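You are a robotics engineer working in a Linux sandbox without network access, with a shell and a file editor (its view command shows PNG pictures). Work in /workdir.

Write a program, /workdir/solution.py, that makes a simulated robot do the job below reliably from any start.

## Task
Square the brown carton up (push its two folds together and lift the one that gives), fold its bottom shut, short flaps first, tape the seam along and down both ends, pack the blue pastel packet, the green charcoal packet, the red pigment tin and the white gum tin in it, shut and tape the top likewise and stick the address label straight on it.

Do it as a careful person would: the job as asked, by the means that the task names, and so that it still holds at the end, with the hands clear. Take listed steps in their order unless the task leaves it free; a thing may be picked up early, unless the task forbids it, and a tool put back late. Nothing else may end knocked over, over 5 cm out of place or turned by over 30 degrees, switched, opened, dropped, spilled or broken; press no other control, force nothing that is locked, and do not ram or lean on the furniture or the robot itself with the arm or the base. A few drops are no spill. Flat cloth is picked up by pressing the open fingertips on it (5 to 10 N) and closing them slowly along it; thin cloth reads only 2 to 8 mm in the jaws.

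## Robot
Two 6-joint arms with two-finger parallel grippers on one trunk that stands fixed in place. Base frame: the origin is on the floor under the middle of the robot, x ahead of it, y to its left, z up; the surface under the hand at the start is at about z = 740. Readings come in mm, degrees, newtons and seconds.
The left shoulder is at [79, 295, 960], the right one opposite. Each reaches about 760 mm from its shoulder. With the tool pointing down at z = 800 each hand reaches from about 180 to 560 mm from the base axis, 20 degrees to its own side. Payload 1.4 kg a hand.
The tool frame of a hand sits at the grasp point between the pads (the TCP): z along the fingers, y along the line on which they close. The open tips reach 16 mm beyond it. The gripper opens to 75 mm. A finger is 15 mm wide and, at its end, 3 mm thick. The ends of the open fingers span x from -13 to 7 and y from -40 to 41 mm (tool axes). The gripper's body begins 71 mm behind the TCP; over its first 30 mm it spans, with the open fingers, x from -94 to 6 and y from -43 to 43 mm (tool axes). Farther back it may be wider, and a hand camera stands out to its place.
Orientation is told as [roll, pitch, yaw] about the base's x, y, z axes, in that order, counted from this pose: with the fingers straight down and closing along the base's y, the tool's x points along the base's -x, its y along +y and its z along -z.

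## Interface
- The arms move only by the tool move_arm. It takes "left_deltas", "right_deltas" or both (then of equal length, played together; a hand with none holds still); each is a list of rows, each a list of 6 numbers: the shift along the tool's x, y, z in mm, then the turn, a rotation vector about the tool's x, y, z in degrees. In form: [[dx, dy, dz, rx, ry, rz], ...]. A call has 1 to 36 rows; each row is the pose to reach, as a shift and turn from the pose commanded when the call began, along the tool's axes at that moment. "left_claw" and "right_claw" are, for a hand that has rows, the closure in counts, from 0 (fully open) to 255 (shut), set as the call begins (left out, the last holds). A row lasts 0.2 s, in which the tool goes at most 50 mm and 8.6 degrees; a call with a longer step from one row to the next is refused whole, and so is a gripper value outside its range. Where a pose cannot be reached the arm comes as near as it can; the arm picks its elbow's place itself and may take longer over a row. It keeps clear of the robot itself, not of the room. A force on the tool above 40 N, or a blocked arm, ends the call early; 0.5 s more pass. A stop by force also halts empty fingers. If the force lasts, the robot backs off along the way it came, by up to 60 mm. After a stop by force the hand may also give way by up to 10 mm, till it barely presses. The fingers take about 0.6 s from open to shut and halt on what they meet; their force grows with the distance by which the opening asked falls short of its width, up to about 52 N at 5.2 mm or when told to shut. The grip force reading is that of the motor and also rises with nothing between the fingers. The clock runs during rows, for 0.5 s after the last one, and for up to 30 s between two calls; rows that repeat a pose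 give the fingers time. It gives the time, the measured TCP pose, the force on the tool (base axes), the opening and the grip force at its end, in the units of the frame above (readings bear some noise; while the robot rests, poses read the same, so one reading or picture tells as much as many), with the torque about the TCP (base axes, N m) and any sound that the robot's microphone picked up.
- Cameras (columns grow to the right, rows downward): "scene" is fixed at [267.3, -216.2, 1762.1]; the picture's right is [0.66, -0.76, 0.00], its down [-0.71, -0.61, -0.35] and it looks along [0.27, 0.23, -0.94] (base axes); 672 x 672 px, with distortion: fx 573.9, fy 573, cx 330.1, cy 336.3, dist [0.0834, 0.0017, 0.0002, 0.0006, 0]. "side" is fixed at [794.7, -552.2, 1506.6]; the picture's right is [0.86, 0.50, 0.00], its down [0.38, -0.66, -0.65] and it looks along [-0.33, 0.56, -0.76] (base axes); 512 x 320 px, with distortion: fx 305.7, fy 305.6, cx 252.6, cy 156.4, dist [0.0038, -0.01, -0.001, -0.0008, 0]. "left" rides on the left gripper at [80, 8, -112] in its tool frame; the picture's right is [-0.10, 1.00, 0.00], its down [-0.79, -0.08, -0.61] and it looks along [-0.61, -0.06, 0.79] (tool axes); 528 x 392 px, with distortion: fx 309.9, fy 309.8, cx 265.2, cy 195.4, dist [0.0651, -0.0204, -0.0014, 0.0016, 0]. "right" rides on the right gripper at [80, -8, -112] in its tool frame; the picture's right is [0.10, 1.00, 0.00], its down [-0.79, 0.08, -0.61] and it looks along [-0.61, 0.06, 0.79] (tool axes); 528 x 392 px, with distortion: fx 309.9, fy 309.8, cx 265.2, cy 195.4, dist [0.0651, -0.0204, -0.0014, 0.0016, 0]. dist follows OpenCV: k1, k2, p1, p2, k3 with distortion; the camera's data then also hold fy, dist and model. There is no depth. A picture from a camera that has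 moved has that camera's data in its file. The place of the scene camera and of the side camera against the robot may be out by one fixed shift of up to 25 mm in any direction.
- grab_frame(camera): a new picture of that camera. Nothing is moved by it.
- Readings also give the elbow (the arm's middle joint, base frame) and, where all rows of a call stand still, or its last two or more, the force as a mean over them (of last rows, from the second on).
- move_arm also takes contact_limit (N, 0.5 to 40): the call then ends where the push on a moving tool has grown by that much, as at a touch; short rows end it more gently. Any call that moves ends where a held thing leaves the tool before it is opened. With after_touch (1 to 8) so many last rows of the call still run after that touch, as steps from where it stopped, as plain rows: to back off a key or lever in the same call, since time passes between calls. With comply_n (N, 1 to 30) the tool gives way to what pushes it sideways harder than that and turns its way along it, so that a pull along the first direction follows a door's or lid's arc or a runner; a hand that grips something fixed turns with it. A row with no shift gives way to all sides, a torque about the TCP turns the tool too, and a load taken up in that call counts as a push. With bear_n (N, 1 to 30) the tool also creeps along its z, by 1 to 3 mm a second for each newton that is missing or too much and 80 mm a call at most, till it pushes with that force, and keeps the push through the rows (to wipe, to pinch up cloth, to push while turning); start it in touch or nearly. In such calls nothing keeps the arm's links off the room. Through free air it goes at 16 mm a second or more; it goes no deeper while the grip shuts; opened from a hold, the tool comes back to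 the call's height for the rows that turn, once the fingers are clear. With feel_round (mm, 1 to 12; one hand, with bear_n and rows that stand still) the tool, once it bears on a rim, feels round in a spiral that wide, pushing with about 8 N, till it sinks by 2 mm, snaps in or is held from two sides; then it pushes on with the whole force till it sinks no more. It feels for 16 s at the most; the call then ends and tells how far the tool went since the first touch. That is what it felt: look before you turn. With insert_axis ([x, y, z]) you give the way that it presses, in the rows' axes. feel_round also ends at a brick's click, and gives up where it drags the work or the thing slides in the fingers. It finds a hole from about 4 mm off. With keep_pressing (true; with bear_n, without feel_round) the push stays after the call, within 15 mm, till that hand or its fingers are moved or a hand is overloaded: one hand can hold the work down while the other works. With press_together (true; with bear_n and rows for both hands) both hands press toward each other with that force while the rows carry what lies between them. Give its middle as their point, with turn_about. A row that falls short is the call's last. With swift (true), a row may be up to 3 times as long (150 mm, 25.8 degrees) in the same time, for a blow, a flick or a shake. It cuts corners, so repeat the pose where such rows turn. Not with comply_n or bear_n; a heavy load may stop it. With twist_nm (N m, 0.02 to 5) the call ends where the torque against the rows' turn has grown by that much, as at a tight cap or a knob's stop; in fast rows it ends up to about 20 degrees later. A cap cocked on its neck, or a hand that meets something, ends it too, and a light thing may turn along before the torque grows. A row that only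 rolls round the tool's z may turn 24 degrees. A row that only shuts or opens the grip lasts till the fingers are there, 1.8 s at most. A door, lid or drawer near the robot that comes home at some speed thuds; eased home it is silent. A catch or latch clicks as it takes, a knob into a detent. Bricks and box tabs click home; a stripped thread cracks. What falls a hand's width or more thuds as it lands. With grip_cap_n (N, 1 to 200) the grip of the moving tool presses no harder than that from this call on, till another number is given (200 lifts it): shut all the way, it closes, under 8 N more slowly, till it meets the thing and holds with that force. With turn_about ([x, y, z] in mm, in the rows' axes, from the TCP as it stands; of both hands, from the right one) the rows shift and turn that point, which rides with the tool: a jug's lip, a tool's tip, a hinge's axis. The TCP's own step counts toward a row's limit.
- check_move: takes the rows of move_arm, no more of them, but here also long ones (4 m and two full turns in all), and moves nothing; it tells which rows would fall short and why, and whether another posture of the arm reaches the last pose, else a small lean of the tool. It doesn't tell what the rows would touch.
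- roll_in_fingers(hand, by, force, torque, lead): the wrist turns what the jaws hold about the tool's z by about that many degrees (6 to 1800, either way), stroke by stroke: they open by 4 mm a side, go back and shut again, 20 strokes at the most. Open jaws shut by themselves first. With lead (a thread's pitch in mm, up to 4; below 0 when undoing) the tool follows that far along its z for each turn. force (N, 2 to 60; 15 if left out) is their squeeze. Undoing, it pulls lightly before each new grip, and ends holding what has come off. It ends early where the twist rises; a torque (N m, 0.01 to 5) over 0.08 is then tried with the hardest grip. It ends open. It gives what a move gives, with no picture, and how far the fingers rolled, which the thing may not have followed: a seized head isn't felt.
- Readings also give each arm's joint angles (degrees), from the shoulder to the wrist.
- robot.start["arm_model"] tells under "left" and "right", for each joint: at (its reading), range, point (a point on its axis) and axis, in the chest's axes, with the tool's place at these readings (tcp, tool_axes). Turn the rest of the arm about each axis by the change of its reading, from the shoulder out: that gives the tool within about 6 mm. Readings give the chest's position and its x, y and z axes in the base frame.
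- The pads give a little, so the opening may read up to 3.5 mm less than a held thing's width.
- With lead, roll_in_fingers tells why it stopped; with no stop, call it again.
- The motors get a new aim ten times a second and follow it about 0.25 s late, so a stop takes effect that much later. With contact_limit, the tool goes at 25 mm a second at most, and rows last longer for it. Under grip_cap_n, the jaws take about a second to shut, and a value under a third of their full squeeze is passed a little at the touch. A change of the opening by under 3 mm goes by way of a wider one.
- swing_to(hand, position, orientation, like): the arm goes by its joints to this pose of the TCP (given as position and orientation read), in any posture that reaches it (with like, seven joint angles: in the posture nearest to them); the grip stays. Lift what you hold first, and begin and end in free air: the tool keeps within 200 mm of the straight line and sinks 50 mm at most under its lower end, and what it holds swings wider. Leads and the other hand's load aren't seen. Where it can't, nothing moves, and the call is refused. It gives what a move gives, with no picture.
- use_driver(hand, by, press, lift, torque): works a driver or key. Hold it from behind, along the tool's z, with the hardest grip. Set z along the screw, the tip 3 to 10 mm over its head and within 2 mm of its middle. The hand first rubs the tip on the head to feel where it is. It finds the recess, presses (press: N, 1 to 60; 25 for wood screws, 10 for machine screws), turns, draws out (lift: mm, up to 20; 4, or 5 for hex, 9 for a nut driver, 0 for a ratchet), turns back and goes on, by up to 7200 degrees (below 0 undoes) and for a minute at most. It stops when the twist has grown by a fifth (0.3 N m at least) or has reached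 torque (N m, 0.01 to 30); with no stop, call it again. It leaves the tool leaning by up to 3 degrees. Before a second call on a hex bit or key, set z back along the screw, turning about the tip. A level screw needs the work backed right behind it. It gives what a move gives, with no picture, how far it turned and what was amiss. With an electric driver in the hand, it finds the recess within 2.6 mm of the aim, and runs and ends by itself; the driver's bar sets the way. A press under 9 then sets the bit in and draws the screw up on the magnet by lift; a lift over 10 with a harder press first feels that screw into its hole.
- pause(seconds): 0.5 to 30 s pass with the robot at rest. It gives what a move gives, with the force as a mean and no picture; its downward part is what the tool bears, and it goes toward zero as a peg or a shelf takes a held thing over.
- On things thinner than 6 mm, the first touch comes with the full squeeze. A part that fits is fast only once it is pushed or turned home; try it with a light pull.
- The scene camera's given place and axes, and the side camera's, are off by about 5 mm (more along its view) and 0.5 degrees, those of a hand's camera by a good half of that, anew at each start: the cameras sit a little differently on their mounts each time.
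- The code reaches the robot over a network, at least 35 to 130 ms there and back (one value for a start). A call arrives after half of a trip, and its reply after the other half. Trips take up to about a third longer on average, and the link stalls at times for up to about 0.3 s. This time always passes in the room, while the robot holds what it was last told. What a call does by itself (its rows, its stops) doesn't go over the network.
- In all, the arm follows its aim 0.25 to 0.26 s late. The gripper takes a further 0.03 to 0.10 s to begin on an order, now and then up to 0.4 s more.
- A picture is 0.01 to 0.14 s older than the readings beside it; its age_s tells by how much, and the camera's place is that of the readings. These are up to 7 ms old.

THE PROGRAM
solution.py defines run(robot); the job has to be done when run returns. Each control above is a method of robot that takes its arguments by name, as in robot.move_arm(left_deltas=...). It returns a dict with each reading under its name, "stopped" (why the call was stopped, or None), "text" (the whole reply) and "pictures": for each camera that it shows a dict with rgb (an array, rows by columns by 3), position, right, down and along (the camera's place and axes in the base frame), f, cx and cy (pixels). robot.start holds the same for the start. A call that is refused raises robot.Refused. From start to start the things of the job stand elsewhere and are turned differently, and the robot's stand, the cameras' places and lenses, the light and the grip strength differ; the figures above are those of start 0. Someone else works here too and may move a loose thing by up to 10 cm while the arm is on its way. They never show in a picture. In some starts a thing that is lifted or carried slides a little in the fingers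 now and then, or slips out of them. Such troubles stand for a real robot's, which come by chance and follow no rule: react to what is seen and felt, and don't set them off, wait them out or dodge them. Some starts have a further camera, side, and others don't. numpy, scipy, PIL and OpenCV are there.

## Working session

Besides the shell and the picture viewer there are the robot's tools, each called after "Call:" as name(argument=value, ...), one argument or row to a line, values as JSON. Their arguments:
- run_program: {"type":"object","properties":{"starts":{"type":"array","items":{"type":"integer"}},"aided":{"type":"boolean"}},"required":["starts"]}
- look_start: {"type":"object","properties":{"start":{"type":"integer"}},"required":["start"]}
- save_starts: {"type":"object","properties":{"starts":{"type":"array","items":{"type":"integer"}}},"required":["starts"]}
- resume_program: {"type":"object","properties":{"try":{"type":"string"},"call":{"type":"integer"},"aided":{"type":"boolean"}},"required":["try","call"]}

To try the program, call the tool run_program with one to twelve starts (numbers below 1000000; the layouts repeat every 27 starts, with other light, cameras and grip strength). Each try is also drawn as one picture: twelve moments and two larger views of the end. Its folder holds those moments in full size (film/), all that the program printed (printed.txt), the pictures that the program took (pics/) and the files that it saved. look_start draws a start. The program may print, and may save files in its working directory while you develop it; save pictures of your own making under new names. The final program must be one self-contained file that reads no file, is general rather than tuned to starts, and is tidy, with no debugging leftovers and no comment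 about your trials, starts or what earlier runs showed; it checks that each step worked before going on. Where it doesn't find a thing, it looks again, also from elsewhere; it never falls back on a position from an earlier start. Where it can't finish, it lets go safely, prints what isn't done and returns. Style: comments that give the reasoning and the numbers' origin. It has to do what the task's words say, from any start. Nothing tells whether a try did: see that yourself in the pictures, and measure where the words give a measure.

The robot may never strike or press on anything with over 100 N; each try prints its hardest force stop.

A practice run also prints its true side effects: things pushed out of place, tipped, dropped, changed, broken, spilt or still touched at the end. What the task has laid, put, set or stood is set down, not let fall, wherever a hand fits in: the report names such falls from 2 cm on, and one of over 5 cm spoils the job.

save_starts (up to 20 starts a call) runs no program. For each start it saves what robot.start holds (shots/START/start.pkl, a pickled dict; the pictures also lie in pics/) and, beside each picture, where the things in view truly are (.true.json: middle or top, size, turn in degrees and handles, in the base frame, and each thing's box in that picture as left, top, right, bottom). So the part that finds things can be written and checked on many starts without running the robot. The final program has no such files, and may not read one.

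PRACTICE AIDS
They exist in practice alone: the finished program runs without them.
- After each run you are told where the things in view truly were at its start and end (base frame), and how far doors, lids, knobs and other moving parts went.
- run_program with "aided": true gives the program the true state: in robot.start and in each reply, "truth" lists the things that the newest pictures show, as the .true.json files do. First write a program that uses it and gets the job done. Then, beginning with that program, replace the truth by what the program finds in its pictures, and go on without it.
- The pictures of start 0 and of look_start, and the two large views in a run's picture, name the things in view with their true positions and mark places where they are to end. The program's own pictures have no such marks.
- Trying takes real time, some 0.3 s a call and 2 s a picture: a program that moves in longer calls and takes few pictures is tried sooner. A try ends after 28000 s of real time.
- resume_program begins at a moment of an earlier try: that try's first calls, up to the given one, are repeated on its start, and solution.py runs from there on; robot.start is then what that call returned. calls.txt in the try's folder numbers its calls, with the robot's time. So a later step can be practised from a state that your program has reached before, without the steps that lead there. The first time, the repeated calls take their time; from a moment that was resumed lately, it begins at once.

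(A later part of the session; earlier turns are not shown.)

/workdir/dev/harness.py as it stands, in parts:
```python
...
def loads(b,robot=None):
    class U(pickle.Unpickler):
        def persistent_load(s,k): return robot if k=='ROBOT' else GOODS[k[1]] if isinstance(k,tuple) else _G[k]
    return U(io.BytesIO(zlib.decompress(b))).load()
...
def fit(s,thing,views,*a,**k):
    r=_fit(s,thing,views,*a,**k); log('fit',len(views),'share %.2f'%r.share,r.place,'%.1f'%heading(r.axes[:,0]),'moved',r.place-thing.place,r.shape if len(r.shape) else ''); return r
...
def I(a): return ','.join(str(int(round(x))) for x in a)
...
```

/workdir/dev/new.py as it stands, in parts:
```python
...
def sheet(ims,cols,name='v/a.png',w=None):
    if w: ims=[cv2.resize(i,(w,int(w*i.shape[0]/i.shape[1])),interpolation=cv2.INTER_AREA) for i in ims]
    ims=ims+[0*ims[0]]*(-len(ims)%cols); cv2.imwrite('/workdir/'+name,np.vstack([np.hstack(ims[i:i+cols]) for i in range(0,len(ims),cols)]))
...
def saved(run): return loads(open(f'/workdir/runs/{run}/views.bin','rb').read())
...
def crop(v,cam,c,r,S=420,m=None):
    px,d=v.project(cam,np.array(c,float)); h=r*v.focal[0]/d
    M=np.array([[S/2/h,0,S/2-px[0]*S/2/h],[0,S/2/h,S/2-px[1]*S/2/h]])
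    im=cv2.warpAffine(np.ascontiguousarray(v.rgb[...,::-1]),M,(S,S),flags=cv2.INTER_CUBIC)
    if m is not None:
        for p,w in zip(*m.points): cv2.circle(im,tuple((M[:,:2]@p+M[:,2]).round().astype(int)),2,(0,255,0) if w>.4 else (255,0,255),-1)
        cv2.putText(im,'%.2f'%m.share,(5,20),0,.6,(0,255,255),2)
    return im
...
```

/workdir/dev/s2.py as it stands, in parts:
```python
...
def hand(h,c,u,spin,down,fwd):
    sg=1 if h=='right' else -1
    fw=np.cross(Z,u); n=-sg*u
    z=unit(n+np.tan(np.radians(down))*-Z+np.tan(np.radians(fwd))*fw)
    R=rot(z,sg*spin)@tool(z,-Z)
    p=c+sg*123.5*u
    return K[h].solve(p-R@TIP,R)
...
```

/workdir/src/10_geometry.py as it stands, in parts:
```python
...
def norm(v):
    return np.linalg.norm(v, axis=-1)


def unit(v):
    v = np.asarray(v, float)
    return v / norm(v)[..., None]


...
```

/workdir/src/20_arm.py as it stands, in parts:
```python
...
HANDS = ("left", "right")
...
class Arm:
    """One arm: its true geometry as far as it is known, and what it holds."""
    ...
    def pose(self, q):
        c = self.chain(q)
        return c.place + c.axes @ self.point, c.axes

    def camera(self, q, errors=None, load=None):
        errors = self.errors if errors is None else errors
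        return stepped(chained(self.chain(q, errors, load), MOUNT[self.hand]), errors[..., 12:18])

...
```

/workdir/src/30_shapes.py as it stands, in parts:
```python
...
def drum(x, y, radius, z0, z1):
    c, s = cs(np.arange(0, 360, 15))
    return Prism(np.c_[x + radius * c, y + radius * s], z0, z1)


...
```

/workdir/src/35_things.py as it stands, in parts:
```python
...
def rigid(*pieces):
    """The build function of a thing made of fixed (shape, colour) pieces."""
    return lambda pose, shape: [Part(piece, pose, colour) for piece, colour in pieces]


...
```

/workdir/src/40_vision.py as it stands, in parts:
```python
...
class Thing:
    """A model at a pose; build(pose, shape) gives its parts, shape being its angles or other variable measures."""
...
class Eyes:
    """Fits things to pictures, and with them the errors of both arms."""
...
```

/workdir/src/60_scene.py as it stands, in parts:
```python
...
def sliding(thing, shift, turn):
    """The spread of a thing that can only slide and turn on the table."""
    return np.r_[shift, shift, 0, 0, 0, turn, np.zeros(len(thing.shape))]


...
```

```bash
cd /workdir && grep -n -E '!|STOP' runs/064_start22/log.txt | cut -c1-200; awk '$1>55 && $1<330' runs/064_start22/log.txt | cut -c1-150 | head -70; cat src/70_goods.py
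```

```text
14:75.8 ! shift_good the blue packet was no longer in its place
19:86.5 ! shift_good the blue packet was no longer in its place
35:175.9 ! shift_good the red tin was not found
48:214.2 ! shift_good the red tin was no longer in its place
62:259.6 ! shift_good the red tin was not found
219:1188.9 STOP None [('right hand out of reach, approached as far as the arm can', 'row 11 (row 11: the arm would meet the other arm; short by 20.0 mm and 7.0 degrees)')] [array([ 36.,  19.,   0.,  6
60.1 fit 18 share 0.81 [ 450.9 -125.5  740. ] -64.9 moved [-7.1 18.5  0. ] [2. 0. 0. 0. 0. 0. 0. 0. 0.]
60.1 fit 18 share 0.81 [ 625.1 -562.9  769. ] 9.7 moved [-4.9 13.1  0. ] 
60.1 fit 18 share 0.76 [592.8 183.5 815. ] -77.1 moved [-1.2 -0.5  0. ] 
60.1 fit 18 share 0.83 [397.4  65.9 740. ] 94.7 moved [-0.6  1.9  0. ] 
60.1 fit 18 share 0.75 [323.2 216.6 740. ] 46.1 moved [1.2 0.6 0. ] 
60.1 fit 18 share 0.65 [652.  -51.8 740. ] 0.0 moved [2.  0.2 0. ] 
60.1 fit 18 share 0.72 [473.6 103.8 740. ] 0.0 moved [-0.4 -0.2  0. ] 
60.1 fit 18 share 0.81 [ 453.7 -131.5  740. ] -65.5 moved [ 2.7 -5.9  0. ] [2. 0. 0. 0. 0. 0. 0. 0. 0.]
60.1 == checkpoint 00
60.1 find the things | c 486,-212,732 hd -70 up -27,-29,92 lw=2
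60.1 > shift_good left blue packet
72.9 fit 1 share 0.42 [394.9  70.4 740. ] 93.6 moved [-2.6  4.5  0. ] 
75.8 fit 2 share 0.69 [389.9 111.6 740. ] 93.8 moved [-0.1  3.6  0. ] 
75.8 ! shift_good the blue packet was no longer in its place
75.8 > recover
81.6 > shift_good left blue packet
84.0 fit 1 share 0.00 [389.9 111.6 740. ] 93.8 moved [0. 0. 0.] 
86.5 fit 2 share 0.90 [386.5 150.9 740. ] 93.6 moved [0.5 2.9 0. ] 
86.5 ! shift_good the blue packet was no longer in its place
86.5 > recover
92.5 > shift_good left blue packet
97.3 fit 1 share 0.93 [387.4 147.3 740. ] 93.1 moved [ 0.9 -3.6  0. ] 
115.1 > shift_good left white tin
122.7 fit 1 share 0.65 [473.1 104.3 740. ] 0.0 moved [-0.5  0.5  0. ] 
142.8 > shift_good left red tin
148.4 fit 1 share 0.00 [652.  -51.8 740. ] 0.0 moved [0. 0. 0.] 
151.0 fit 2 share 0.23 [631.5 -51.3 740. ] 0.0 moved [ 9.5 -3.3  0. ] 
153.4 fit 3 share 0.41 [649.8 -55.  740. ] 0.0 moved [3.8 1.  0. ] 
156.7 fit 4 share 0.42 [649.9 -55.2 740. ] 0.0 moved [3.9 0.8 0. ] 
162.5 fit 5 share 0.42 [651.1 -55.1 740. ] 0.0 moved [5.1 0.9 0. ] 
171.8 fit 6 share 0.43 [650.1 -54.3 740. ] 0.0 moved [4.1 1.7 0. ] 
171.8 fit 6 share 0.00 [274. 488. 740.] 0.0 moved [0. 0. 0.] 
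175.9 fit 7 share 0.43 [650.1 -54.3 740. ] 0.0 moved [4.1 1.7 0. ] 
175.9 fit 7 share 0.00 [274. 488. 740.] 0.0 moved [0. 0. 0.] 
175.9 ! shift_good the red tin was not found
175.9 > recover
182.3 > shift_good left red tin
188.5 fit 1 share 0.00 [652.  -51.8 740. ] 0.0 moved [0. 0. 0.] 
192.6 fit 2 share 0.44 [649.8 -55.  740. ] 0.0 moved [ 3.8 -3.   0. ] 
195.0 fit 3 share 0.47 [652.4 -54.4 740. ] 0.0 moved [ 2.4 -2.4  0. ] 
198.9 fit 4 share 0.46 [651.1 -53.3 740. ] 0.0 moved [ 5.1 -5.3  0. ] 
198.9 fit 4 share 0.00 [ 358. -648.  740.] 0.0 moved [0. 0. 0.] 
198.9 fit 4 share 0.00 [ 414. -636.  740.] 0.0 moved [0. 0. 0.] 
204.1 fit 5 share 0.48 [650.7 -53.6 740. ] 0.0 moved [ 4.7 -5.6  0. ] 
204.1 fit 5 share 0.00 [ 358. -648.  740.] 0.0 moved [0. 0. 0.] 
204.1 fit 5 share 0.00 [ 414. -636.  740.] 0.0 moved [0. 0. 0.] 
214.2 fit 6 share 0.49 [650.1 -52.6 740. ] 0.0 moved [ 4.1 -4.6  0. ] 
214.2 ! shift_good the red tin was no longer in its place
214.2 > recover
220.4 > shift_good left red tin
226.4 fit 1 share 0.34 [652.9 -56.  740. ] 0.0 moved [ 2.8 -3.4  0. ] 
227.5 fit 1 share 0.35 [656.2 -59.4 740. ] 0.0 moved [ 3.4 -3.4  0. ] 
228.6 fit 1 share 0.00 [656.2 -59.4 740. ] 0.0 moved [0. 0. 0.] 
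231.5 fit 2 share 0.00 [534. -28. 740.] 0.0 moved [0. 0. 0.] 
235.8 fit 3 share 0.27 [657.4 -58.  740. ] 0.0 moved [-0.6 -2.   0. ] 
235.8 fit 3 share 0.00 [534. -28. 740.] 0.0 moved [0. 0. 0.] 
240.7 fit 4 share 0.27 [657.4 -58.  740. ] 0.0 moved [-0.6 -2.   0. ] 
240.7 fit 4 share 0.00 [534. -28. 740.] 0.0 moved [0. 0. 0.] 
247.0 fit 5 share 0.31 [653.5 -58.4 740. ] 0.0 moved [-0.5 -2.4  0. ] 
255.6 fit 6 share 0.35 [652.3 -56.1 740. ] 0.0 moved [-1.7 -0.1  0. ] 
259.6 fit 7 share 0.35 [652.3 -56.1 740. ] 0.0 moved [-1.7 -0.1  0. ] 
259.6 ! shift_good the red tin was not found
259.6 > recover
265.9 > shift_good right red tin
270.3 fit 1 share 0.50 [658.6 -55.2 740. ] 0.0 moved [2.4 4.2 0. ] 
271.4 fit 1 share 0.52 [659.2 -52.1 740. ] 0.0 moved [0.5 3.1 0. ] 
272.4 fit 1 share 0.52 [658.9 -50.4 740. ] 0.0 moved [-0.3  1.6  0. ] 
273.5 fit 1 share 0.52 [658.9 -49.6 740. ] 0.0 moved [-0.   0.8  0. ] 
296.1 > shift_good left red tin
302.6 fit 1 share 0.73 [476.7 145.6 740. ] 45.0 moved [-3.3 -4.4  0. ] 


# ---------------------------------------------------------------- sliding things over the table

# Of cardboard or tin on the table, as the hands feel it.
TABLE_FRICTION = 0.4


def drag_ways(scene, name, tips, target):
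    """For each hand, the places and orientations of its fingertips as they slide a thing to the target pose."""
    thing, ways = scene.things[name], {}
    poses = list(zip(*poses_between(thing.pose, target, 3)))
    for hand, tip in tips.items():
        places = [carried(pose, tip)[0] for pose in poses]
        rooms = [scene.parts(name) + thing.build(pose, thing.shape) for pose in poses]
        if len(tips) == 2:
            for room, place, pose in zip(rooms, places, poses):
                far = carried(pose, tips[other(hand)])[0]
                room.append(fence((place + far) / 2, far - place))
        ways[hand] = list(zip(places, steer(scene.body.arms[hand], places, map(Room, rooms), [cone(-Z, 70)] * 3)))
    return ways


def drag(scene, name, tips, target, press):
    """Slide a thing to the target pose by shut fingertips that press on it at tips (its own axes)."""
    body, ways = scene.body, drag_ways(scene, name, tips, target)
    above = {hand: Goal(way[0][0] + 45 * Z, way[0][1]) for hand, way in ways.items()}
    body.travel({**dict.fromkeys(HANDS, ASIDE), **above}, scene.room(), dict.fromkeys(tips, 75))
    before = scene.things[name].pose
    if not scene.confirm(name, *tips):
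        raise GiveUp(f"the {name} was no longer in its place")
    shift = scene.things[name].place - before[0]
    body.move({hand: Goal(way[0][0] + shift + 15 * Z) for hand, way in ways.items()}, dict.fromkeys(tips, 0), rows=5)
    body.settle(*tips)
    body.move({hand: [Goal(way[0][0] + shift + 3 * Z), Goal(way[0][0] + shift, None, -press * Z)]
               for hand, way in ways.items()}, rows=3)
    pushes = {hand: TABLE_FRICTION * (press + 0.7) * unit(way[-1][0] - way[0][0] + 1e-6) - press * Z
              for hand, way in ways.items()}
    body.move({hand: [Goal(way[0][0] + shift, None, pushes[hand]), *[Goal(*key, pushes[hand]) for key in way[1:]],
                      Goal(*way[-1], -press * Z)] for hand, way in ways.items()}, step=8, rows=3)
    # The lean of the soft arms is taken back before they lift, or they would flick the thing on.
    ends = {hand: body.pose(hand)[0] for hand in tips}
    body.move({hand: [Goal(ends[hand], None, -press * Z), Goal(ends[hand] + 4 * Z), Goal(ends[hand] + 50 * Z)]
               for hand in tips}, rows=2)
    moved = np.mean([ends[hand] - way[-1][0] for hand, way in ways.items()], 0) * vec(1, 1, 0)
    scene.things[name] = Thing(scene.things[name].build, (target[0] + moved, target[1]), scene.things[name].shape)
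    for hand in tips:
        body.grip(hand, 75)
    scene.confirm(name, *tips)


# ---------------------------------------------------------------- handling the goods

# Firm enough for things of about 1 N, and a good deal less than the jaws' full squeeze on a cardboard packet.
GOODS_GRIP = 22


def extent(name):
    """Length, width and height of one of the goods."""
    return 2 * resting(GOODS[name]).parts()[0].shape.half


def foot(name):
    """Points round the foot of one of the goods, in its own axes."""
    ring = rz(np.arange(0, 360, 22.5))[:, :, 0]
    return (ring if "tin" in name else ring / np.abs(ring).max(1)[:, None]) * extent(name) / 2


def grasps(name):
    """Poses of the fingertips on one of the goods (own axes), and the hand's lean in each."""
    yaw, lean = grid(np.arange(0, 360, 5 if "tin" in name else 180), np.arange(-60, 61, 3))
    axes, (c, s), height = rz(yaw) @ about(1, lean) @ DOWN, cs(np.abs(lean)), extent(name)[2]
    # The ends of the pads are to lie on the sides, over the middle, with the tips 5 mm clear of the table.
    # At a great lean the camera comes down to the table, and the grasp has to be higher.
    level = np.max([0 * s + height - 26, 5 + 7 * s, np.minimum(82 * s - 136 * c + 38, height - 6)], 0)
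    return (9 * axes[:, :, 2] * vec(1, 1, 0) + np.outer(level, Z), axes), np.abs(lean)


def jaws_for(name):
    return min(75, extent(name)[1] + 24)


def grasp_merits(scene, hand, name, pose=None):
    poses, lean = grasps(name)
    places, axes = chained(pose or scene.things[name].pose, poses)
    scores = [ease(scene.body.arms[hand], places + up * Z, axes, scene.room(name), jaws_for(name)) for up in (0, 55)]
    return np.min(scores, 0) - (lean / 45) ** 2


def take(scene, hand, name, suits=0):
    """Pick one of the goods up with the best grasp that suits what follows.  Gives the grasp."""
    body, poses = scene.body, grasps(name)[0]
    k = best_of(grasp_merits(scene, hand, name) + suits, f"take the {name}")
    grasp = poses[0][k], poses[1][k]
    place, axes = chained(scene.things[name].pose, grasp)
    body.travel({other(hand): ASIDE, hand: Goal(place + 55 * Z, axes)}, scene.room(), {hand: jaws_for(name)})
    place, axes = scene.hover(name, hand, grasp, 55)
    body.move({hand: Goal(place + 38 * Z, axes)}, rows=2)
    body.settle(hand)
    body.move({hand: Goal(place)}, step=9)
    body.grip(hand, 0, rows=5, grip_cap_n=GOODS_GRIP)
    scene.in_hand[hand] = Held(name, scene.things.pop(name), grasp, extent(name)[1])
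    outline = np.vstack([foot(name), foot(name) + extent(name)[2] * Z])
    body.arms[hand].held = np.c_[carried(inverse(grasp), outline) + TIP, np.ones(len(outline))]
    body.move({hand: Goal(place + 16 * Z)}, step=8)
    scene.check_hold(hand)
    return grasp


def set_down(scene, hand, pose):
    """Lower what the hand holds to the pose, let it go and draw the fingers up clear of it."""
    body, held = scene.body, scene.in_hand[hand]
    place, axes = chained(pose, held.grasp)
    body.move({hand: Goal(place + 12 * Z, axes)}, step=15)
    body.settle(hand)
    body.move({hand: Goal(place - Z, axes, -Z)}, step=5)
    scene.check_hold(hand)
    body.grip(hand, held.width + 12)
    body.arms[hand].empty()
    scene.things[scene.in_hand.pop(hand).name] = Thing(held.thing.build, pose)
    body.move({hand: Goal(place + 45 * Z)}, step=12)


def parking_merit(scene, name, pose):
    """Above 0 where one of the goods is out of the carton's way and the left hand can take it from straight above."""
    points = carried(pose, foot(name))
    from_things = free_plan([corners_of(part) for part in scene.parts(name, "carton")])(points).min(-1)
    from_zones = free_plan(carton_zones(scene), scene.edges)(points).min(-1)
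    reach = norm((pose[0] - shoulder("left"))[..., :2])
    # The upright hand has to get down beside the open carton.  That can wait till the first goods are out of the way.
    hand = carried(pose, foot(name) * (52 / extent(name)[0] * 2 if "tin" in name else vec(210, 96, 0) / extent(name)))
    beside = free_plan([carried(scene.packing_spot, FOOTPRINT)])(hand).min(-1).clip(min=0 if scene.turned_over else 21)
    return np.min([(from_things - 16) / 20, (from_zones - 18) / 20, (beside - 20) / 20, (470 - reach) / 30, (reach - 250) / 30], 0)


def shift_good(scene, hand, name):
    """Carry one of the goods to a parking place or, with the right hand, to where the left one can take over."""
    body, arm = scene.body, scene.body.arms[hand]
    grasp = take(scene, hand, name)
    poses = on_table(*grid(np.arange(220, 640, 10.0), np.arange(-50, 520, 10.0), np.arange(0, 360, 15.0)))
    if hand == "left":
        # Filling the table from its left edge leaves the most room for the others.
        spare, liking = parking_merit(scene, name, poses), poses[0][:, 1] / 400
    else:
        gap = free_plan([corners_of(part) for part in scene.parts(name)], scene.edges)
        spare = (gap(carried(poses, foot(name))).min(-1) - 10) / 20
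        liking = -norm((poses[0] - shoulder("left"))[:, :2]).clip(min=470) / 60
    places, axes = chained(poses, grasp)
    q, margin = arm.joints(places, axes)
    merit = np.where((spare > 0) & (margin > 2), 2 * spare.clip(max=1) + liking, -np.inf)
    merit -= np.abs(q - body.q(hand)).max(1) / 150
    best = np.argsort(-merit)[:1500]
    held, arm.held = arm.held, NOTHING
    scores = merit[best] + np.min([ease(arm, places[best] + up * Z, axes[best], scene.room(name), jaws_for(name))
                                   for up in (0, 45)], 0)
    arm.held = held
    k = best[best_of(scores, f"put the {name} aside")]
    body.carry_low(hand, Goal(places[k], axes[k]), scene.room(name))
    set_down(scene, hand, (poses[0][k], poses[1][k]))


def draw_near(scene, name):
    """Slide one of the goods by the shortest clear line to where a hand can grasp it."""
    thing = scene.things[name]
    gap = free_plan([corners_of(part) for part in scene.parts(name)], scene.edges)
    now = gap(carried(thing.pose, foot(name))).min()
    for length, hand, bend in zip(*grid(np.arange(30, 200, 20), HANDS, [0, 25, -25, 50, -50, 80, -80])):
        way = rz(heading(shoulder(hand) - thing.place) + bend)[:, 0]
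        target, short = (thing.place + length * way, thing.axes), (thing.place + (length - 15) * way, thing.axes)
        if (gap(carried(poses_between(thing.pose, target, 12), foot(name))).min() > min(now - 3, 12)
                and min(grasp_merits(scene, hand, name, pose).max() for pose in (target, short)) > -2.5):
            # Pressed well behind its middle, a tin is further from tipping forward.
            tips = {hand: (extent(name)[2] * Z - 10 * way @ thing.axes)[None]}
            try:
                drag_ways(scene, name, tips, target)
            except GiveUp:
                continue
            return drag(scene, name, tips, target, 4.5)
    raise GiveUp(f"the {name} is out of reach")


def park(scene, name):
    """See that one of the goods lies ready for packing, out of the carton's way."""
    for _ in range(4):
        if parking_merit(scene, name, scene.things[name].pose) > -0.25:
            return
        # What the right hand takes has to be picked up once more, so the left one may strain a little further.
        merits = [grasp_merits(scene, hand, name).max() - 1.0 * (hand == "right") for hand in HANDS]
        if np.isfinite(merits).any():
            shift_good(scene, HANDS[np.argmax(merits)], name)
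        else:
            draw_near(scene, name)
    raise GiveUp(f"the {name} could not be put aside")
```

```bash
cd /workdir && cat dev/pic.py; cat src/40_vision.py
```

```text
import sys,glob,cv2,numpy as np,os
# pic.py RUN:t0:t1[:cams] ...  pictures between two times
ims=[]; W=int(os.environ.get('W',440))
if os.path.exists('/workdir/v/a.png'): os.remove('/workdir/v/a.png')
for a in sys.argv[1:]:
    r,t0,t1,*c=a.split(':'); d=glob.glob(f'/workdir/runs/{r}')[0]
    f=sorted([x for x in glob.glob(d+'/pics/*.png') if not x.split('/')[-1].startswith('000')],key=lambda x:int(x.split('/')[-1].split('_')[0]))
    T=[float(l.split()[1]) for l in open(d+'/calls.txt') if 'grab' in l][-len(f):]
    for x,t in zip(f,T):
        if float(t0)<=t<=float(t1) and x.split('_')[-1][0] in (c[0] if c else 'lr'):
            i=cv2.imread(x); i=cv2.resize(i[:320] if 'scene' not in x else i[130:537],(W,W*320//528),interpolation=cv2.INTER_AREA); cv2.putText(i,'%.0f %s'%(t,x.split('_')[-1][0]),(3,14),0,.5,(0,255,255),1); ims.append(i)
ims=ims[:12]; c=min(1320//W,len(ims)); ims+=[0*ims[0]]*(-len(ims)%c); cv2.imwrite('/workdir/v/a.png',np.vstack([np.hstack(ims[i:i+c]) for i in range(0,len(ims),c)]))


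# ---------------------------------------------------------------- pictures

def finger_hulls(opening):
    """Convex pieces that cover the hand as its camera sees it (tool axes)."""
    # Distance from the tip, least x and thickness of a finger, read off the pictures.
    cuts = ((0, -6, 2), (26, -32, 7), (64, -75, 25), (90, -94, 27))
    hulls = []
    for s in (-1, 1):
        rings = [[(x, s * (opening / 2 + y), 16 - t) for x in (low, 7) for y in (0, thick)] for t, low, thick in cuts]
        hulls += [vec(*a, *b) for a, b in zip(rings, rings[1:])]
    return hulls + [block(-94, 6, -50, 50, -85, -61).corners]


class View:
    """One picture of a hand camera, with the posture in which it was taken."""

    def __init__(self, picture, arm, q, opening, other_arm):
        self.hand, self.q, self.load = arm.hand, q, arm.load
        self.rgb = np.asarray(picture["rgb"])
        self.focal = vec(picture["f"], picture.get("fy", picture["f"]))
        self.centre = vec(picture["cx"], picture["cy"])
        self.dist = np.asarray(picture.get("dist", np.zeros(5)), float)
        self.size = vec(*self.rgb.shape[1::-1])
        hand_mask = np.zeros(self.rgb.shape[:2], np.uint8)
        for hull in finger_hulls(opening):
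            cv2.fillConvexPoly(hand_mask, cv2.convexHull(self.project(MOUNT[arm.hand], hull)[0].astype(np.int32)), 1)
        hidden = cv2.dilate(hand_mask, np.ones((11, 11), np.uint8))
        if len(arm.held):
            outline = cv2.convexHull(self.project(MOUNT[arm.hand], arm.held[:, :3])[0].astype(np.int32))
            cv2.polylines(cv2.fillConvexPoly(hidden, outline, 1), [outline], True, 1, 24)
        for pixel, depth, radius in zip(*self.project(arm.camera(q), other_arm[0]), other_arm[1]):
            if depth > radius + 5 and np.abs(pixel - self.centre).max() < 480:
                cv2.circle(hidden, tuple(pixel.astype(int).tolist()), int(self.focal[0] * (radius + 5) / depth), 1, -1)
        self.free = hidden == 0
        # The fingers are neutral grey, which gives the camera's colour cast.
        own = self.rgb[cv2.erode(hand_mask, np.ones((25, 25), np.uint8)) > 0].mean(0)
        self.image = cv2.GaussianBlur((self.rgb * own.mean() / own).astype(np.float32), (0, 0), 0.8)
        self.image = np.dstack([self.image, table_brightness(self.image, self.free)])

    def project(self, camera, points):
        """Pixels and depths of points."""
        p = (points - camera[0]) @ camera[1]
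        depth = p[..., 2]
        x, y = (np.clip(p[..., k] / np.maximum(depth, 1), -1.6, 1.6) for k in (0, 1))
        k1, k2, p1, p2, k3 = self.dist
        r2 = np.minimum(x * x + y * y, 1.5)
        gain = 1 + r2 * (k1 + r2 * (k2 + r2 * k3))
        bent = (x * gain + 2 * p1 * x * y + p2 * (r2 + 2 * x * x), y * gain + 2 * p2 * x * y + p1 * (r2 + 2 * y * y))
        return np.stack(bent, -1) * self.focal + self.centre, depth

    def shows(self, pixels, depth):
        inside = (depth > 30) & (pixels > 3).all(-1) & (pixels < self.size - 4).all(-1)
        i = np.clip(pixels, 0, self.size - 1).astype(int)
        return inside & self.free[i[..., 1], i[..., 0]]

    def sample(self, image, pixels):
        p = pixels.astype(np.float32)
        return cv2.remap(image, p[..., 0], p[..., 1], cv2.INTER_LINEAR, borderMode=cv2.BORDER_REPLICATE)


def ramp(value, zero, one):
    return np.clip((value - zero) / (one - zero), 0, 1)


# Brightness, red against blue, and green against both.  Of the logarithms, shade changes only the first.
OPPONENT = vec([1 / 3, 1 / 3, 1 / 3], [1, 0, -1], [-0.5, 1, -0.5]).T


def tones(rgb):
    return np.moveaxis(np.log(rgb + 10) @ OPPONENT, -1, 0)


def table_brightness(image, free):
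    """How bright the grey table is, or would be, at each pixel; sunlight falls on parts of it."""
    light, warm, green = tones(image[::4, ::4])
    greyness = free[::4, ::4] / (0.005 + (warm + 0.04) ** 2 + green ** 2) + 1e-3
    level = np.median(light[greyness >= np.percentile(greyness, 92)])
    for _ in range(4):
        weight = greyness / (1 + ((light - level) / 0.2) ** 2) ** 2
        level = cv2.GaussianBlur(weight * light, (0, 0), 11) / cv2.GaussianBlur(weight, (0, 0), 11)
    return cv2.resize(level, image.shape[1::-1]).astype(np.float32)


def likeness(colour, pixels):
    """How well pixels (red, green, blue, the table's brightness) suit a colour, from 0 to 1."""
    light, warm, green = tones(pixels[..., :3])
    light = light - pixels[..., 3]
    neutral = ramp(np.abs(warm - 0.05), 0.4, 0.3) * ramp(np.abs(green), 0.16, 0.1)
    return {"brown": ramp(warm, 0.15, 0.35) * ramp(green, -0.25, -0.12),
            "orange": ramp(warm, 0.55, 0.75),
            "red": ramp(warm, 0.3, 0.55) * ramp(green, -0.08, -0.2),
            "green": ramp(green, 0.05, 0.14) * ramp(warm, 0.25, 0.1),
            "blue": ramp(warm, -0.15, -0.35),
            "grey": ramp(np.abs(warm + 0.02), 0.2, 0.1) * ramp(np.abs(light), 0.5, 0.2),
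            "pale": ramp(light, -0.7, -0.35) * neutral,
            "black": ramp(light, -0.3, -0.6) * neutral,
            "white": ramp(light, 0.03, 0.3) * neutral}[colour]


# ---------------------------------------------------------------- fitting a model to the edges in pictures

def edge_points(view, camera, parts, spacing):
    """Points on those edges of the parts that the view should show: part, own place, outward step."""
    found = []
    for k, (shape, pose, _) in enumerate(parts):
        eye = (camera[0] - pose[0]) @ pose[1]
        facing = shape.normals @ eye > shape.offsets
        a, b = shape.corners[shape.edges[:, 0]], shape.corners[shape.edges[:, 1]]
        outline = facing[shape.edges[:, 2]] != facing[shape.edges[:, 3]]
        count = norm(np.cross(unit(a - eye), unit(b - eye))) * view.focal[0] / spacing
        for i in np.flatnonzero(outline & (count > 0.3) & (norm(b - a) > 4)):
            n = int(min(count[i], 40)) + 1
            own = a[i] + np.outer((np.arange(n) + 0.5) / n, b[i] - a[i])
            out = unit(np.cross(b[i] - a[i], a[i] - eye))
            out *= np.sign(out @ (a[i] - shape.middle))
            found.append(np.c_[np.full(n, k), own, np.tile(out, (n, 1)), np.tile(unit(b[i] - a[i]), (n, 1))])
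    found = np.vstack(found or [np.zeros((0, 10))])
    index, own, out, along = found[:, 0].astype(int), found[:, 1:4], found[:, 4:7], found[:, 7:]
    keep = view.shows(*view.project(camera, placed(parts, index, own)))
    # Left out too: edges that are hidden, and those where a part of the same colour carries on flush.
    beside = placed(parts, index, own + 1.5 * out)
    colours = np.array([part.colour for part in parts])[index, None]
    for shape, pose, colour in parts:
        behind = beside + np.where(colours == colour, 3, -3) * unit(beside - camera[0])
        keep &= ~shape.hides((camera[0] - pose[0]) @ pose[1], (behind - pose[0]) @ pose[1])
    return index[keep], own[keep], out[keep], along[keep]


def placed(parts, index, own):
    places, axes = (np.array([part.pose[k] for part in parts]) for k in (0, 1))
    return places[index] + apply(axes[index], own)


def edge_candidates(view, pixels, normals, colours, reach):
    """Offsets along the normals and strengths (0 to 1) of the five best edges near each pixel."""
    steps = np.arange(-reach - 4, reach + 5.0)
    line = pixels[:, None] + steps[:, None] * normals[:, None]
    tangents = normals[:, None, ::-1] * vec(1, -1)
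    samples = np.mean([view.sample(view.image, line + t * tangents) for t in (-3, -1, 1, 3)], 0)
    rgb = samples[..., :3]
    slope = norm((rgb[:, 4:-2] - rgb[:, 2:-4]) @ OPPONENT * vec(1, 1.5, 2))
    here, before, after = slope[:, 1:-1], slope[:, :-2], slope[:, 2:]
    # A step of a tenth of the brightness counts as half an edge; of white things, which glare, half as much.
    faint = np.where(colours == "white", 0.05, 0.1)[:, None] * (rgb[:, 4:-4].mean(-1) + 15)
    strength = (here >= before) * (here > after) * here ** 2 / (here ** 2 + faint ** 2)
    strength *= view.shows(line[:, 4:-4], np.inf)
    for colour in set(colours):
        strength[colours == colour] *= 0.25 + 0.75 * likeness(colour, samples[colours == colour, 1:-7])
    offsets = steps[4:-4] + 0.5 * (before - after) / np.minimum(before - 2 * here + after, -1e-6)
    best = np.argsort(-strength * np.exp(-(steps[4:-4] / reach) ** 2 / 2), 1)[:, :5]
    return np.take_along_axis(offsets, best, 1).clip(-reach, reach), np.take_along_axis(strength, best, 1)


def best_match(J, offsets, strengths, mean, cov, tries):
    """The change of the unknowns that lays most points on edges.

    Robust least squares with a shrinking tolerance, begun from many draws of the prior.
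    """
    information = np.linalg.inv(cov)
    draws = np.random.default_rng(0).standard_normal((tries, len(mean))) @ np.linalg.cholesky(cov).T
    change = np.vstack([0 * mean, mean + draws[1:]])
    spread = np.sqrt(np.median(((J @ cov) * J).sum(1))) if tries > 1 else 3
    products = (J[:, :, None] * J[:, None, :]).reshape(len(J), -1)
    for tolerance in np.geomspace(max(spread / 2, 2), 1.0, 9):
        miss = offsets - (change @ J.T)[..., None]
        votes = strengths / (1 + (miss / (2 * tolerance)) ** 2) ** 2
        pick = votes.argmax(-1)[..., None]
        vote, miss = np.take_along_axis(votes, pick, -1)[..., 0], np.take_along_axis(miss, pick, -1)[..., 0]
        weight = vote / tolerance ** 2
        H = (weight @ products).reshape(len(change), len(mean), -1)
        g = (weight * miss) @ J + apply(H, change)
        change = np.linalg.solve(H + information, (g + information @ mean)[..., None])[..., 0]
    k = np.argmax(vote.sum(1) - 0.5 * (((change - mean) @ information) * (change - mean)).sum(1))
    return change[k], H[k], g[k], vote[k]


Match = namedtuple("Match", "camera x H g share points")


def match_view(view, model, camera, x, cov):
    """Fit camera pose and model to one picture, given their joint covariance.

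    H and g hold what the picture says: a change d from the fitted values costs d H d - 2 g d.
    """
    prior_camera, prior_x, match = camera, x, None
    for tries in (60, 12, 1):
        parts = model(x)
        index, own, out, along = edge_points(view, camera, parts, 7)
        if len(index) < 10:
            return None
        points = placed(parts, index, own)
        pixels = view.project(camera, points)[0]
        tangents = unit(view.project(camera, placed(parts, index, own + 0.1 * along))[0] - pixels)
        normals = tangents[:, ::-1] * vec(1, -1)
        normals *= np.sign(((view.project(camera, placed(parts, index, own + out))[0] - pixels) * normals).sum(1))[:, None]
        moved = [view.project(stepped(camera, step), points)[0] for step in 0.01 * np.eye(6)]
        moved += [view.project(camera, placed(model(x + step), index, own))[0] for step in 0.01 * np.eye(len(x))]
        J = ((np.array(moved) - pixels) * normals).sum(-1).T / 0.01
        spread = np.sqrt(np.percentile(((J @ cov) * J).sum(1), 80))
        reach = int({60: np.clip(2.5 * spread, 8, 90), 12: np.clip(spread / 2, 6, 16), 1: 5}[tries])
        colours = np.array([part.colour for part in parts])[index]
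        mean = np.r_[pose_step(camera, prior_camera), prior_x - x]
        offsets, strengths = edge_candidates(view, pixels, normals, colours, reach)
        change, H, g, vote = best_match(J, offsets, strengths, mean, cov, tries if tries == 60 else 1)
        camera, x = stepped(camera, change[:6]), x + change[6:]
        match = Match(camera, x, H, g - H @ change, vote.mean(), (pixels + (J @ change)[:, None] * normals, vote))
    return match


class Thing:
    """A model at a pose; build(pose, shape) gives its parts, shape being its angles or other variable measures."""

    def __init__(self, build, pose, shape=()):
        self.build, self.pose, self.shape = build, pose, np.array(shape, float)
        self.share = 0.0        # how much of its outline was found on edges when it was fitted
        self.faint = False      # whether it has been missed in a picture although it was there
        self.spread = None      # how uncertain the fit left shift, turn and shape

    @property
    def place(self):
        return self.pose[0]

    @property
    def axes(self):
        return self.pose[1]

    def parts(self):
        return self.build(self.pose, self.shape)

    def changed(self, change):
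        return Thing(self.build, (self.place + change[:3], from_rotvec(change[3:6]) @ self.axes), self.shape + change[6:])


# What the arm's error model leaves unexplained at the camera.
JITTER = vec(1, 1, 1, 0.2, 0.2, 0.2)


class Eyes:
    """Fits things to pictures, and with them the errors of both arms."""

    def __init__(self, arms):
        self.arms = arms
        self.cov = np.diag(np.tile(ERROR_SPREAD, 2) ** 2)

    def camera(self, view):
        return self.arms[view.hand].camera(view.q, load=view.load)

    def fit(self, thing, views, spread, learn=False, least=0.4):
        """The thing as the views show it.  spread: how far its shift, turn and shape may be off (0: known)."""
        spread = np.asarray(spread, float)
        free = np.eye(len(spread))[spread > 0]
        n, m = len(ERRORS), len(free)
        prior = np.r_[self.arms["left"].errors, self.arms["right"].errors, np.zeros(m)]
        information = block_diag(np.linalg.inv(self.cov), np.diag(spread[spread > 0] ** -2))
        jitter = np.diag(np.r_[JITTER, np.zeros(m)] ** 2)

        def model(x):
            return [part for part in thing.changed(x @ free).parts() if part.colour]

        def expected(view, z):
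            own = n * HANDS.index(view.hand)
            trials = z[own:own + n] + 0.01 * np.eye(n + 1, n, -1)
            places, axes = self.arms[view.hand].camera(view.q, trials, view.load)
            T = np.zeros((6 + m, len(z)))
            T[:6, own:own + n] = pose_step((places[0], axes[0]), (places[1:], axes[1:])).T / 0.01
            T[6:, 2 * n:] = np.eye(m)
            return (places[0], axes[0]), T

        def solve(matches, z):
            H, g = information.copy(), information @ (prior - z)
            for k, match in matches.items():
                camera, T = expected(views[k], z)
                miss = np.r_[pose_step(match.camera, camera), z[2 * n:] - match.x]
                soften = np.linalg.inv(np.eye(6 + m) + match.H @ jitter)
                H += T.T @ soften @ match.H @ T
                g += T.T @ soften @ (match.g - match.H @ miss)
            cov = np.linalg.inv(H)
            return z + cov @ g, cov

        # Each view is matched with the help of those before it, then again with the help of all the others.
        # Any of the first few may lead, in case the leading one locks on to something else.
        best = None
        for lead in range(min(3, len(views))):
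            matches, z, tried = {}, prior, {}
            for k in [*np.roll(range(len(views)), -lead)] * min(2, len(views)):
                matches.pop(k, None)
                z, cov = solve(matches, z)
                camera, T = expected(views[k], z)
                match = tried[k] = match_view(views[k], model, camera, z[2 * n:], T @ cov @ T.T + jitter)
                if match and match.share > least:
                    matches[k] = match
                    z = solve(matches, z)[0]
            votes = [match.points[1] for match in tried.values() if match]
            share = np.concatenate(votes).mean() if matches else 0.0
            if best is None or share > best[0]:
                best = share, solve(matches, z), tried
            if len(matches) == len(votes) and share > least + 0.2:
                break
        share, (z, cov), tried = best
        found = thing.changed(z[2 * n:] @ free)
        found.share, found.spread, found.matches = share, np.sqrt(np.diag(cov)[2 * n:]) @ free, tried
        if learn and share > least + 0.15:
            self.arms["left"].errors, self.arms["right"].errors, self.cov = z[:n], z[n:2 * n], cov[:2 * n, :2 * n]
        return found
```

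```bash
cd /workdir && W=440 python dev/pic.py 064_start22:147:163 064_start22:225:229 064_start22:269:271
```

```text
(no output)
```

View /workdir/v/a.png

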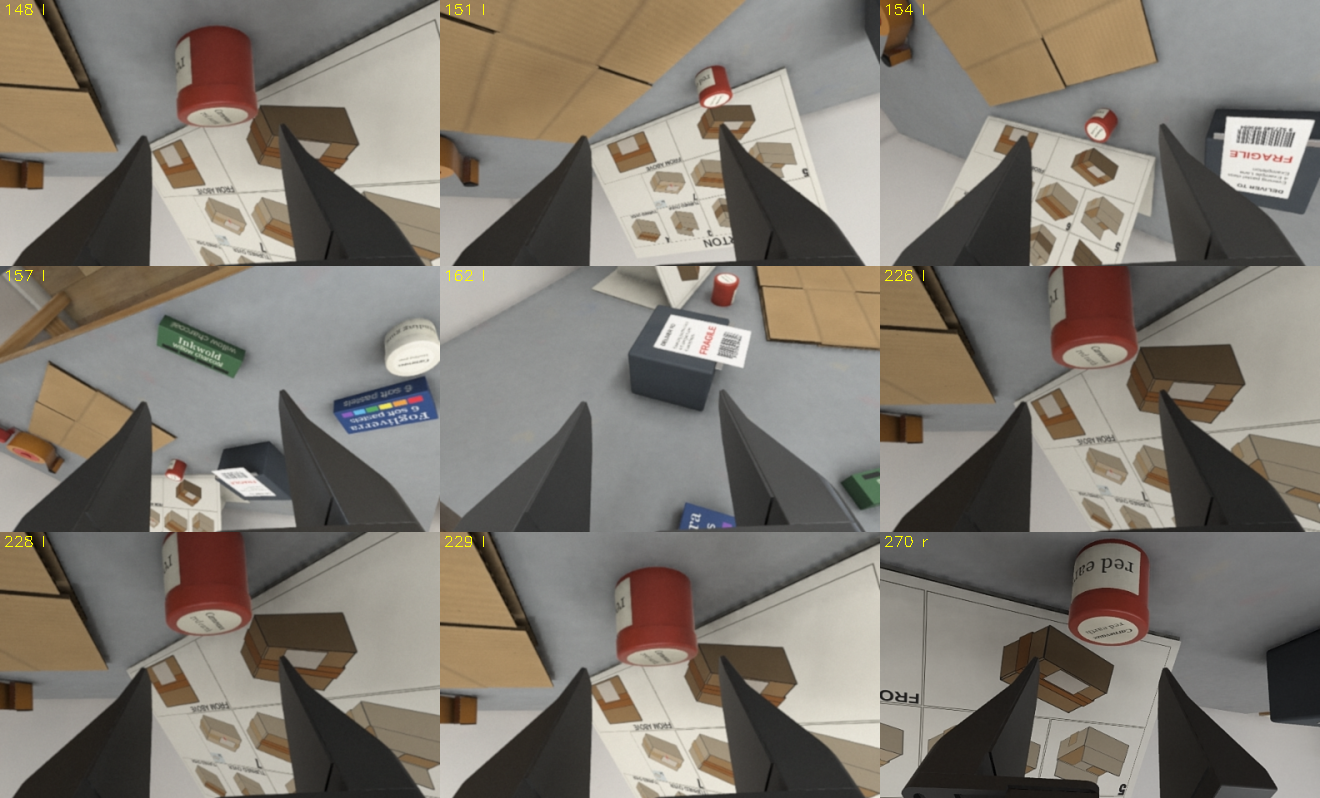

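```bash
cd /workdir && cat > dev/t7.py <<'E'
exec(open('/workdir/dev/new.py').read())
VAR={'old':rigid((drum(0, 0, 24, 0, 42), None), (drum(0, 0, 24, 35, 42), "red"),(drum(0, 0, 19, 41.8, 42.2), "white")),
'body':rigid((drum(0, 0, 24, 0, 42), "red"),(drum(0, 0, 19, 41.8, 42.2), "white")),
'bodyonly':rigid((drum(0, 0, 24, 0, 42), "red")),
'two':rigid((drum(0, 0, 23, 0, 33), "red"),(drum(0, 0, 24, 33, 42), "red"),(drum(0, 0, 19, 41.8, 42.2), "white")),
'two18':rigid((drum(0, 0, 23, 0, 33), "red"),(drum(0, 0, 24, 33, 41.5), "red"),(drum(0, 0, 18, 41.8, 42.2), "white"))}
rows=[];ims=[]
for run in sorted(os.listdir('runs')):
    if not run[:3] in ('064','063','062','061','060'): continue
    try: V,T=saved(run)
    except Exception as e: continue
    for t,names,b in V:
        if 'confirm' not in names or 'look' in names: continue
        view,errs,cov,things=loads(b); arms={h:Arm(h) for h in HANDS}; E=Eyes(arms); E.cov=cov
        for h in HANDS: arms[h].errors=errs[h]
        if 'red tin' not in things: continue
        tin=things['red tin']; cam=E.camera(view); tip=arms[view.hand].pose(view.q)[0]
        if norm((tip-tin.place)[:2])>30: continue
        F={k:E.fit(Thing(b_,tin.pose),[view],sliding(tin,5,0),least=.2) for k,b_ in VAR.items()}
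        print(run[4:],round(t),view.hand[0],'elev %d'%np.degrees(np.arcsin(unit(cam[0]-tin.place-21*Z)[2])),' '.join('%s %.2f %s'%(k,f.share,I((f.place-tin.place)[:2])) for k,f in F.items()))
        rows.append([f.share for f in F.values()])
        if len(ims)<12 and (F['old'].share<.55 or len(rows)%7==0):
            for k in ('old','two'): ims.append(crop(view,cam,tin.place+21*Z,50,220,F[k].matches[0]))
print(np.mean(rows,0),np.min(rows,0)); sheet(ims,6)
E
python dev/t7.py
```

```text
start16 665 l elev 65 old 0.76 1,4 body 0.71 1,4 bodyonly 0.58 0,2 two 0.65 1,4 two18 0.73 0,2
start16 689 l elev 65 old 0.78 0,-3 body 0.80 0,-3 bodyonly 0.73 -1,-3 two 0.69 0,-3 two18 0.77 -2,-3
start17 129 l elev 64 old 0.75 1,3 body 0.74 1,2 bodyonly 0.63 0,0 two 0.62 0,2 two18 0.72 0,0
start17 865 l elev 64 old 0.70 0,-1 body 0.72 1,-2 bodyonly 0.60 0,-1 two 0.63 0,-1 two18 0.74 0,-1
start18 133 l elev 72 old 0.82 -2,-1 body 0.74 -2,-1 bodyonly 0.63 -1,0 two 0.72 -2,-1 two18 0.75 -1,-1
start20 98 l elev 75 old 0.82 2,1 body 0.79 2,1 bodyonly 0.78 2,1 two 0.72 2,1 two18 0.80 2,1
start21 112 l elev 64 old 0.72 3,0 body 0.75 3,0 bodyonly 0.68 1,-1 two 0.64 2,-1 two18 0.74 1,0
start22 148 l elev 24 old 0.21 1,-1 body 0.40 3,-4 bodyonly 0.46 2,-3 two 0.43 2,-3 two18 0.46 1,-2
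start22 188 l elev 28 old 0.35 3,-5 body 0.47 4,-5 bodyonly 0.42 3,-5 two 0.41 3,-4 two18 0.51 2,-3
start22 226 l elev 27 old 0.33 2,-3 body 0.44 4,-4 bodyonly 0.42 3,-4 two 0.41 2,-3 two18 0.50 2,-2
start22 228 l elev 29 old 0.34 3,-3 body 0.42 4,-4 bodyonly 0.39 4,-4 two 0.40 3,-3 two18 0.48 2,-2
start22 229 l elev 28 old 0.00 0,0 body 0.00 0,0 bodyonly 0.00 0,0 two 0.00 0,0 two18 0.00 0,0
start22 270 r elev 30 old 0.50 2,4 body 0.56 1,4 bodyonly 0.58 1,4 two 0.51 0,3 two18 0.61 -1,3
start22 271 r elev 32 old 0.54 1,3 body 0.66 1,3 bodyonly 0.60 0,3 two 0.54 0,3 two18 0.61 -2,2
start22 272 r elev 32 old 0.55 0,2 body 0.66 0,2 bodyonly 0.58 -1,1 two 0.53 -1,1 two18 0.61 -3,0
start22 274 r elev 32 old 0.55 0,1 body 0.66 0,1 bodyonly 0.58 -1,0 two 0.53 -1,0 two18 0.62 -3,-1
start22 303 l elev 65 old 0.72 -3,-4 body 0.71 -3,-4 bodyonly 0.63 -3,-3 two 0.61 -3,-4 two18 0.63 -2,-3
start22 304 l elev 65 old 0.73 -1,-3 body 0.71 -1,-3 bodyonly 0.64 -1,-2 two 0.60 -1,-3 two18 0.65 0,-1
start22 1042 l elev 65 old 0.79 0,-1 body 0.73 1,-1 bodyonly 0.62 0,-4 two 0.63 0,-1 two18 0.69 0,-4
start23 75 l elev 65 old 0.78 3,1 body 0.81 3,1 bodyonly 0.76 1,1 two 0.70 3,2 two18 0.76 1,2
start24 103 l elev 48 old 0.72 4,2 body 0.77 4,2 bodyonly 0.69 3,2 two 0.61 3,2 two18 0.69 1,2
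start25 125 l elev 62 old 0.45 -1,-1 body 0.39 -1,-2 bodyonly 0.42 -1,-1 two 0.37 -2,-2 two18 0.40 -2,-2
start25 136 l elev 64 old 0.51 1,-1 body 0.49 1,-1 bodyonly 0.45 2,1 two 0.42 2,0 two18 0.46 2,0
start25 137 l elev 63 old 0.48 1,0 body 0.47 0,0 bodyonly 0.45 2,1 two 0.40 1,0 two18 0.44 1,1
start25 138 l elev 63 old 0.50 0,-1 body 0.47 0,-1 bodyonly 0.44 1,1 two 0.42 0,-1 two18 0.44 1,0
start25 140 l elev 64 old 0.49 0,0 body 0.45 0,-1 bodyonly 0.43 1,1 two 0.42 -1,-1 two18 0.43 0,0
start25 701 l elev 64 old 0.81 1,8 body 0.78 1,8 bodyonly 0.65 1,7 two 0.68 1,8 two18 0.71 0,6
start25 702 l elev 65 old 0.80 0,3 body 0.78 -1,3 bodyonly 0.65 -1,1 two 0.67 -1,2 two18 0.74 -2,0
start26 144 l elev 78 old 0.78 2,0 body 0.75 2,-1 bodyonly 0.76 1,-2 two 0.69 2,-1 two18 0.82 1,-1
start26 681 l elev 65 old 0.70 0,-6 body 0.73 1,-7 bodyonly 0.61 0,-6 two 0.63 0,-7 two18 0.74 0,-5
start26 682 l elev 65 old 0.70 0,-2 body 0.72 1,-3 bodyonly 0.61 0,-1 two 0.63 0,-2 two18 0.75 0,-1
start5 161 l elev 32 old 0.55 3,0 body 0.63 3,-1 bodyonly 0.21 0,0 two 0.00 0,0 two18 0.59 0,0
[0.6  0.62 0.55 0.53 0.61] [0. 0. 0. 0. 0.]
```

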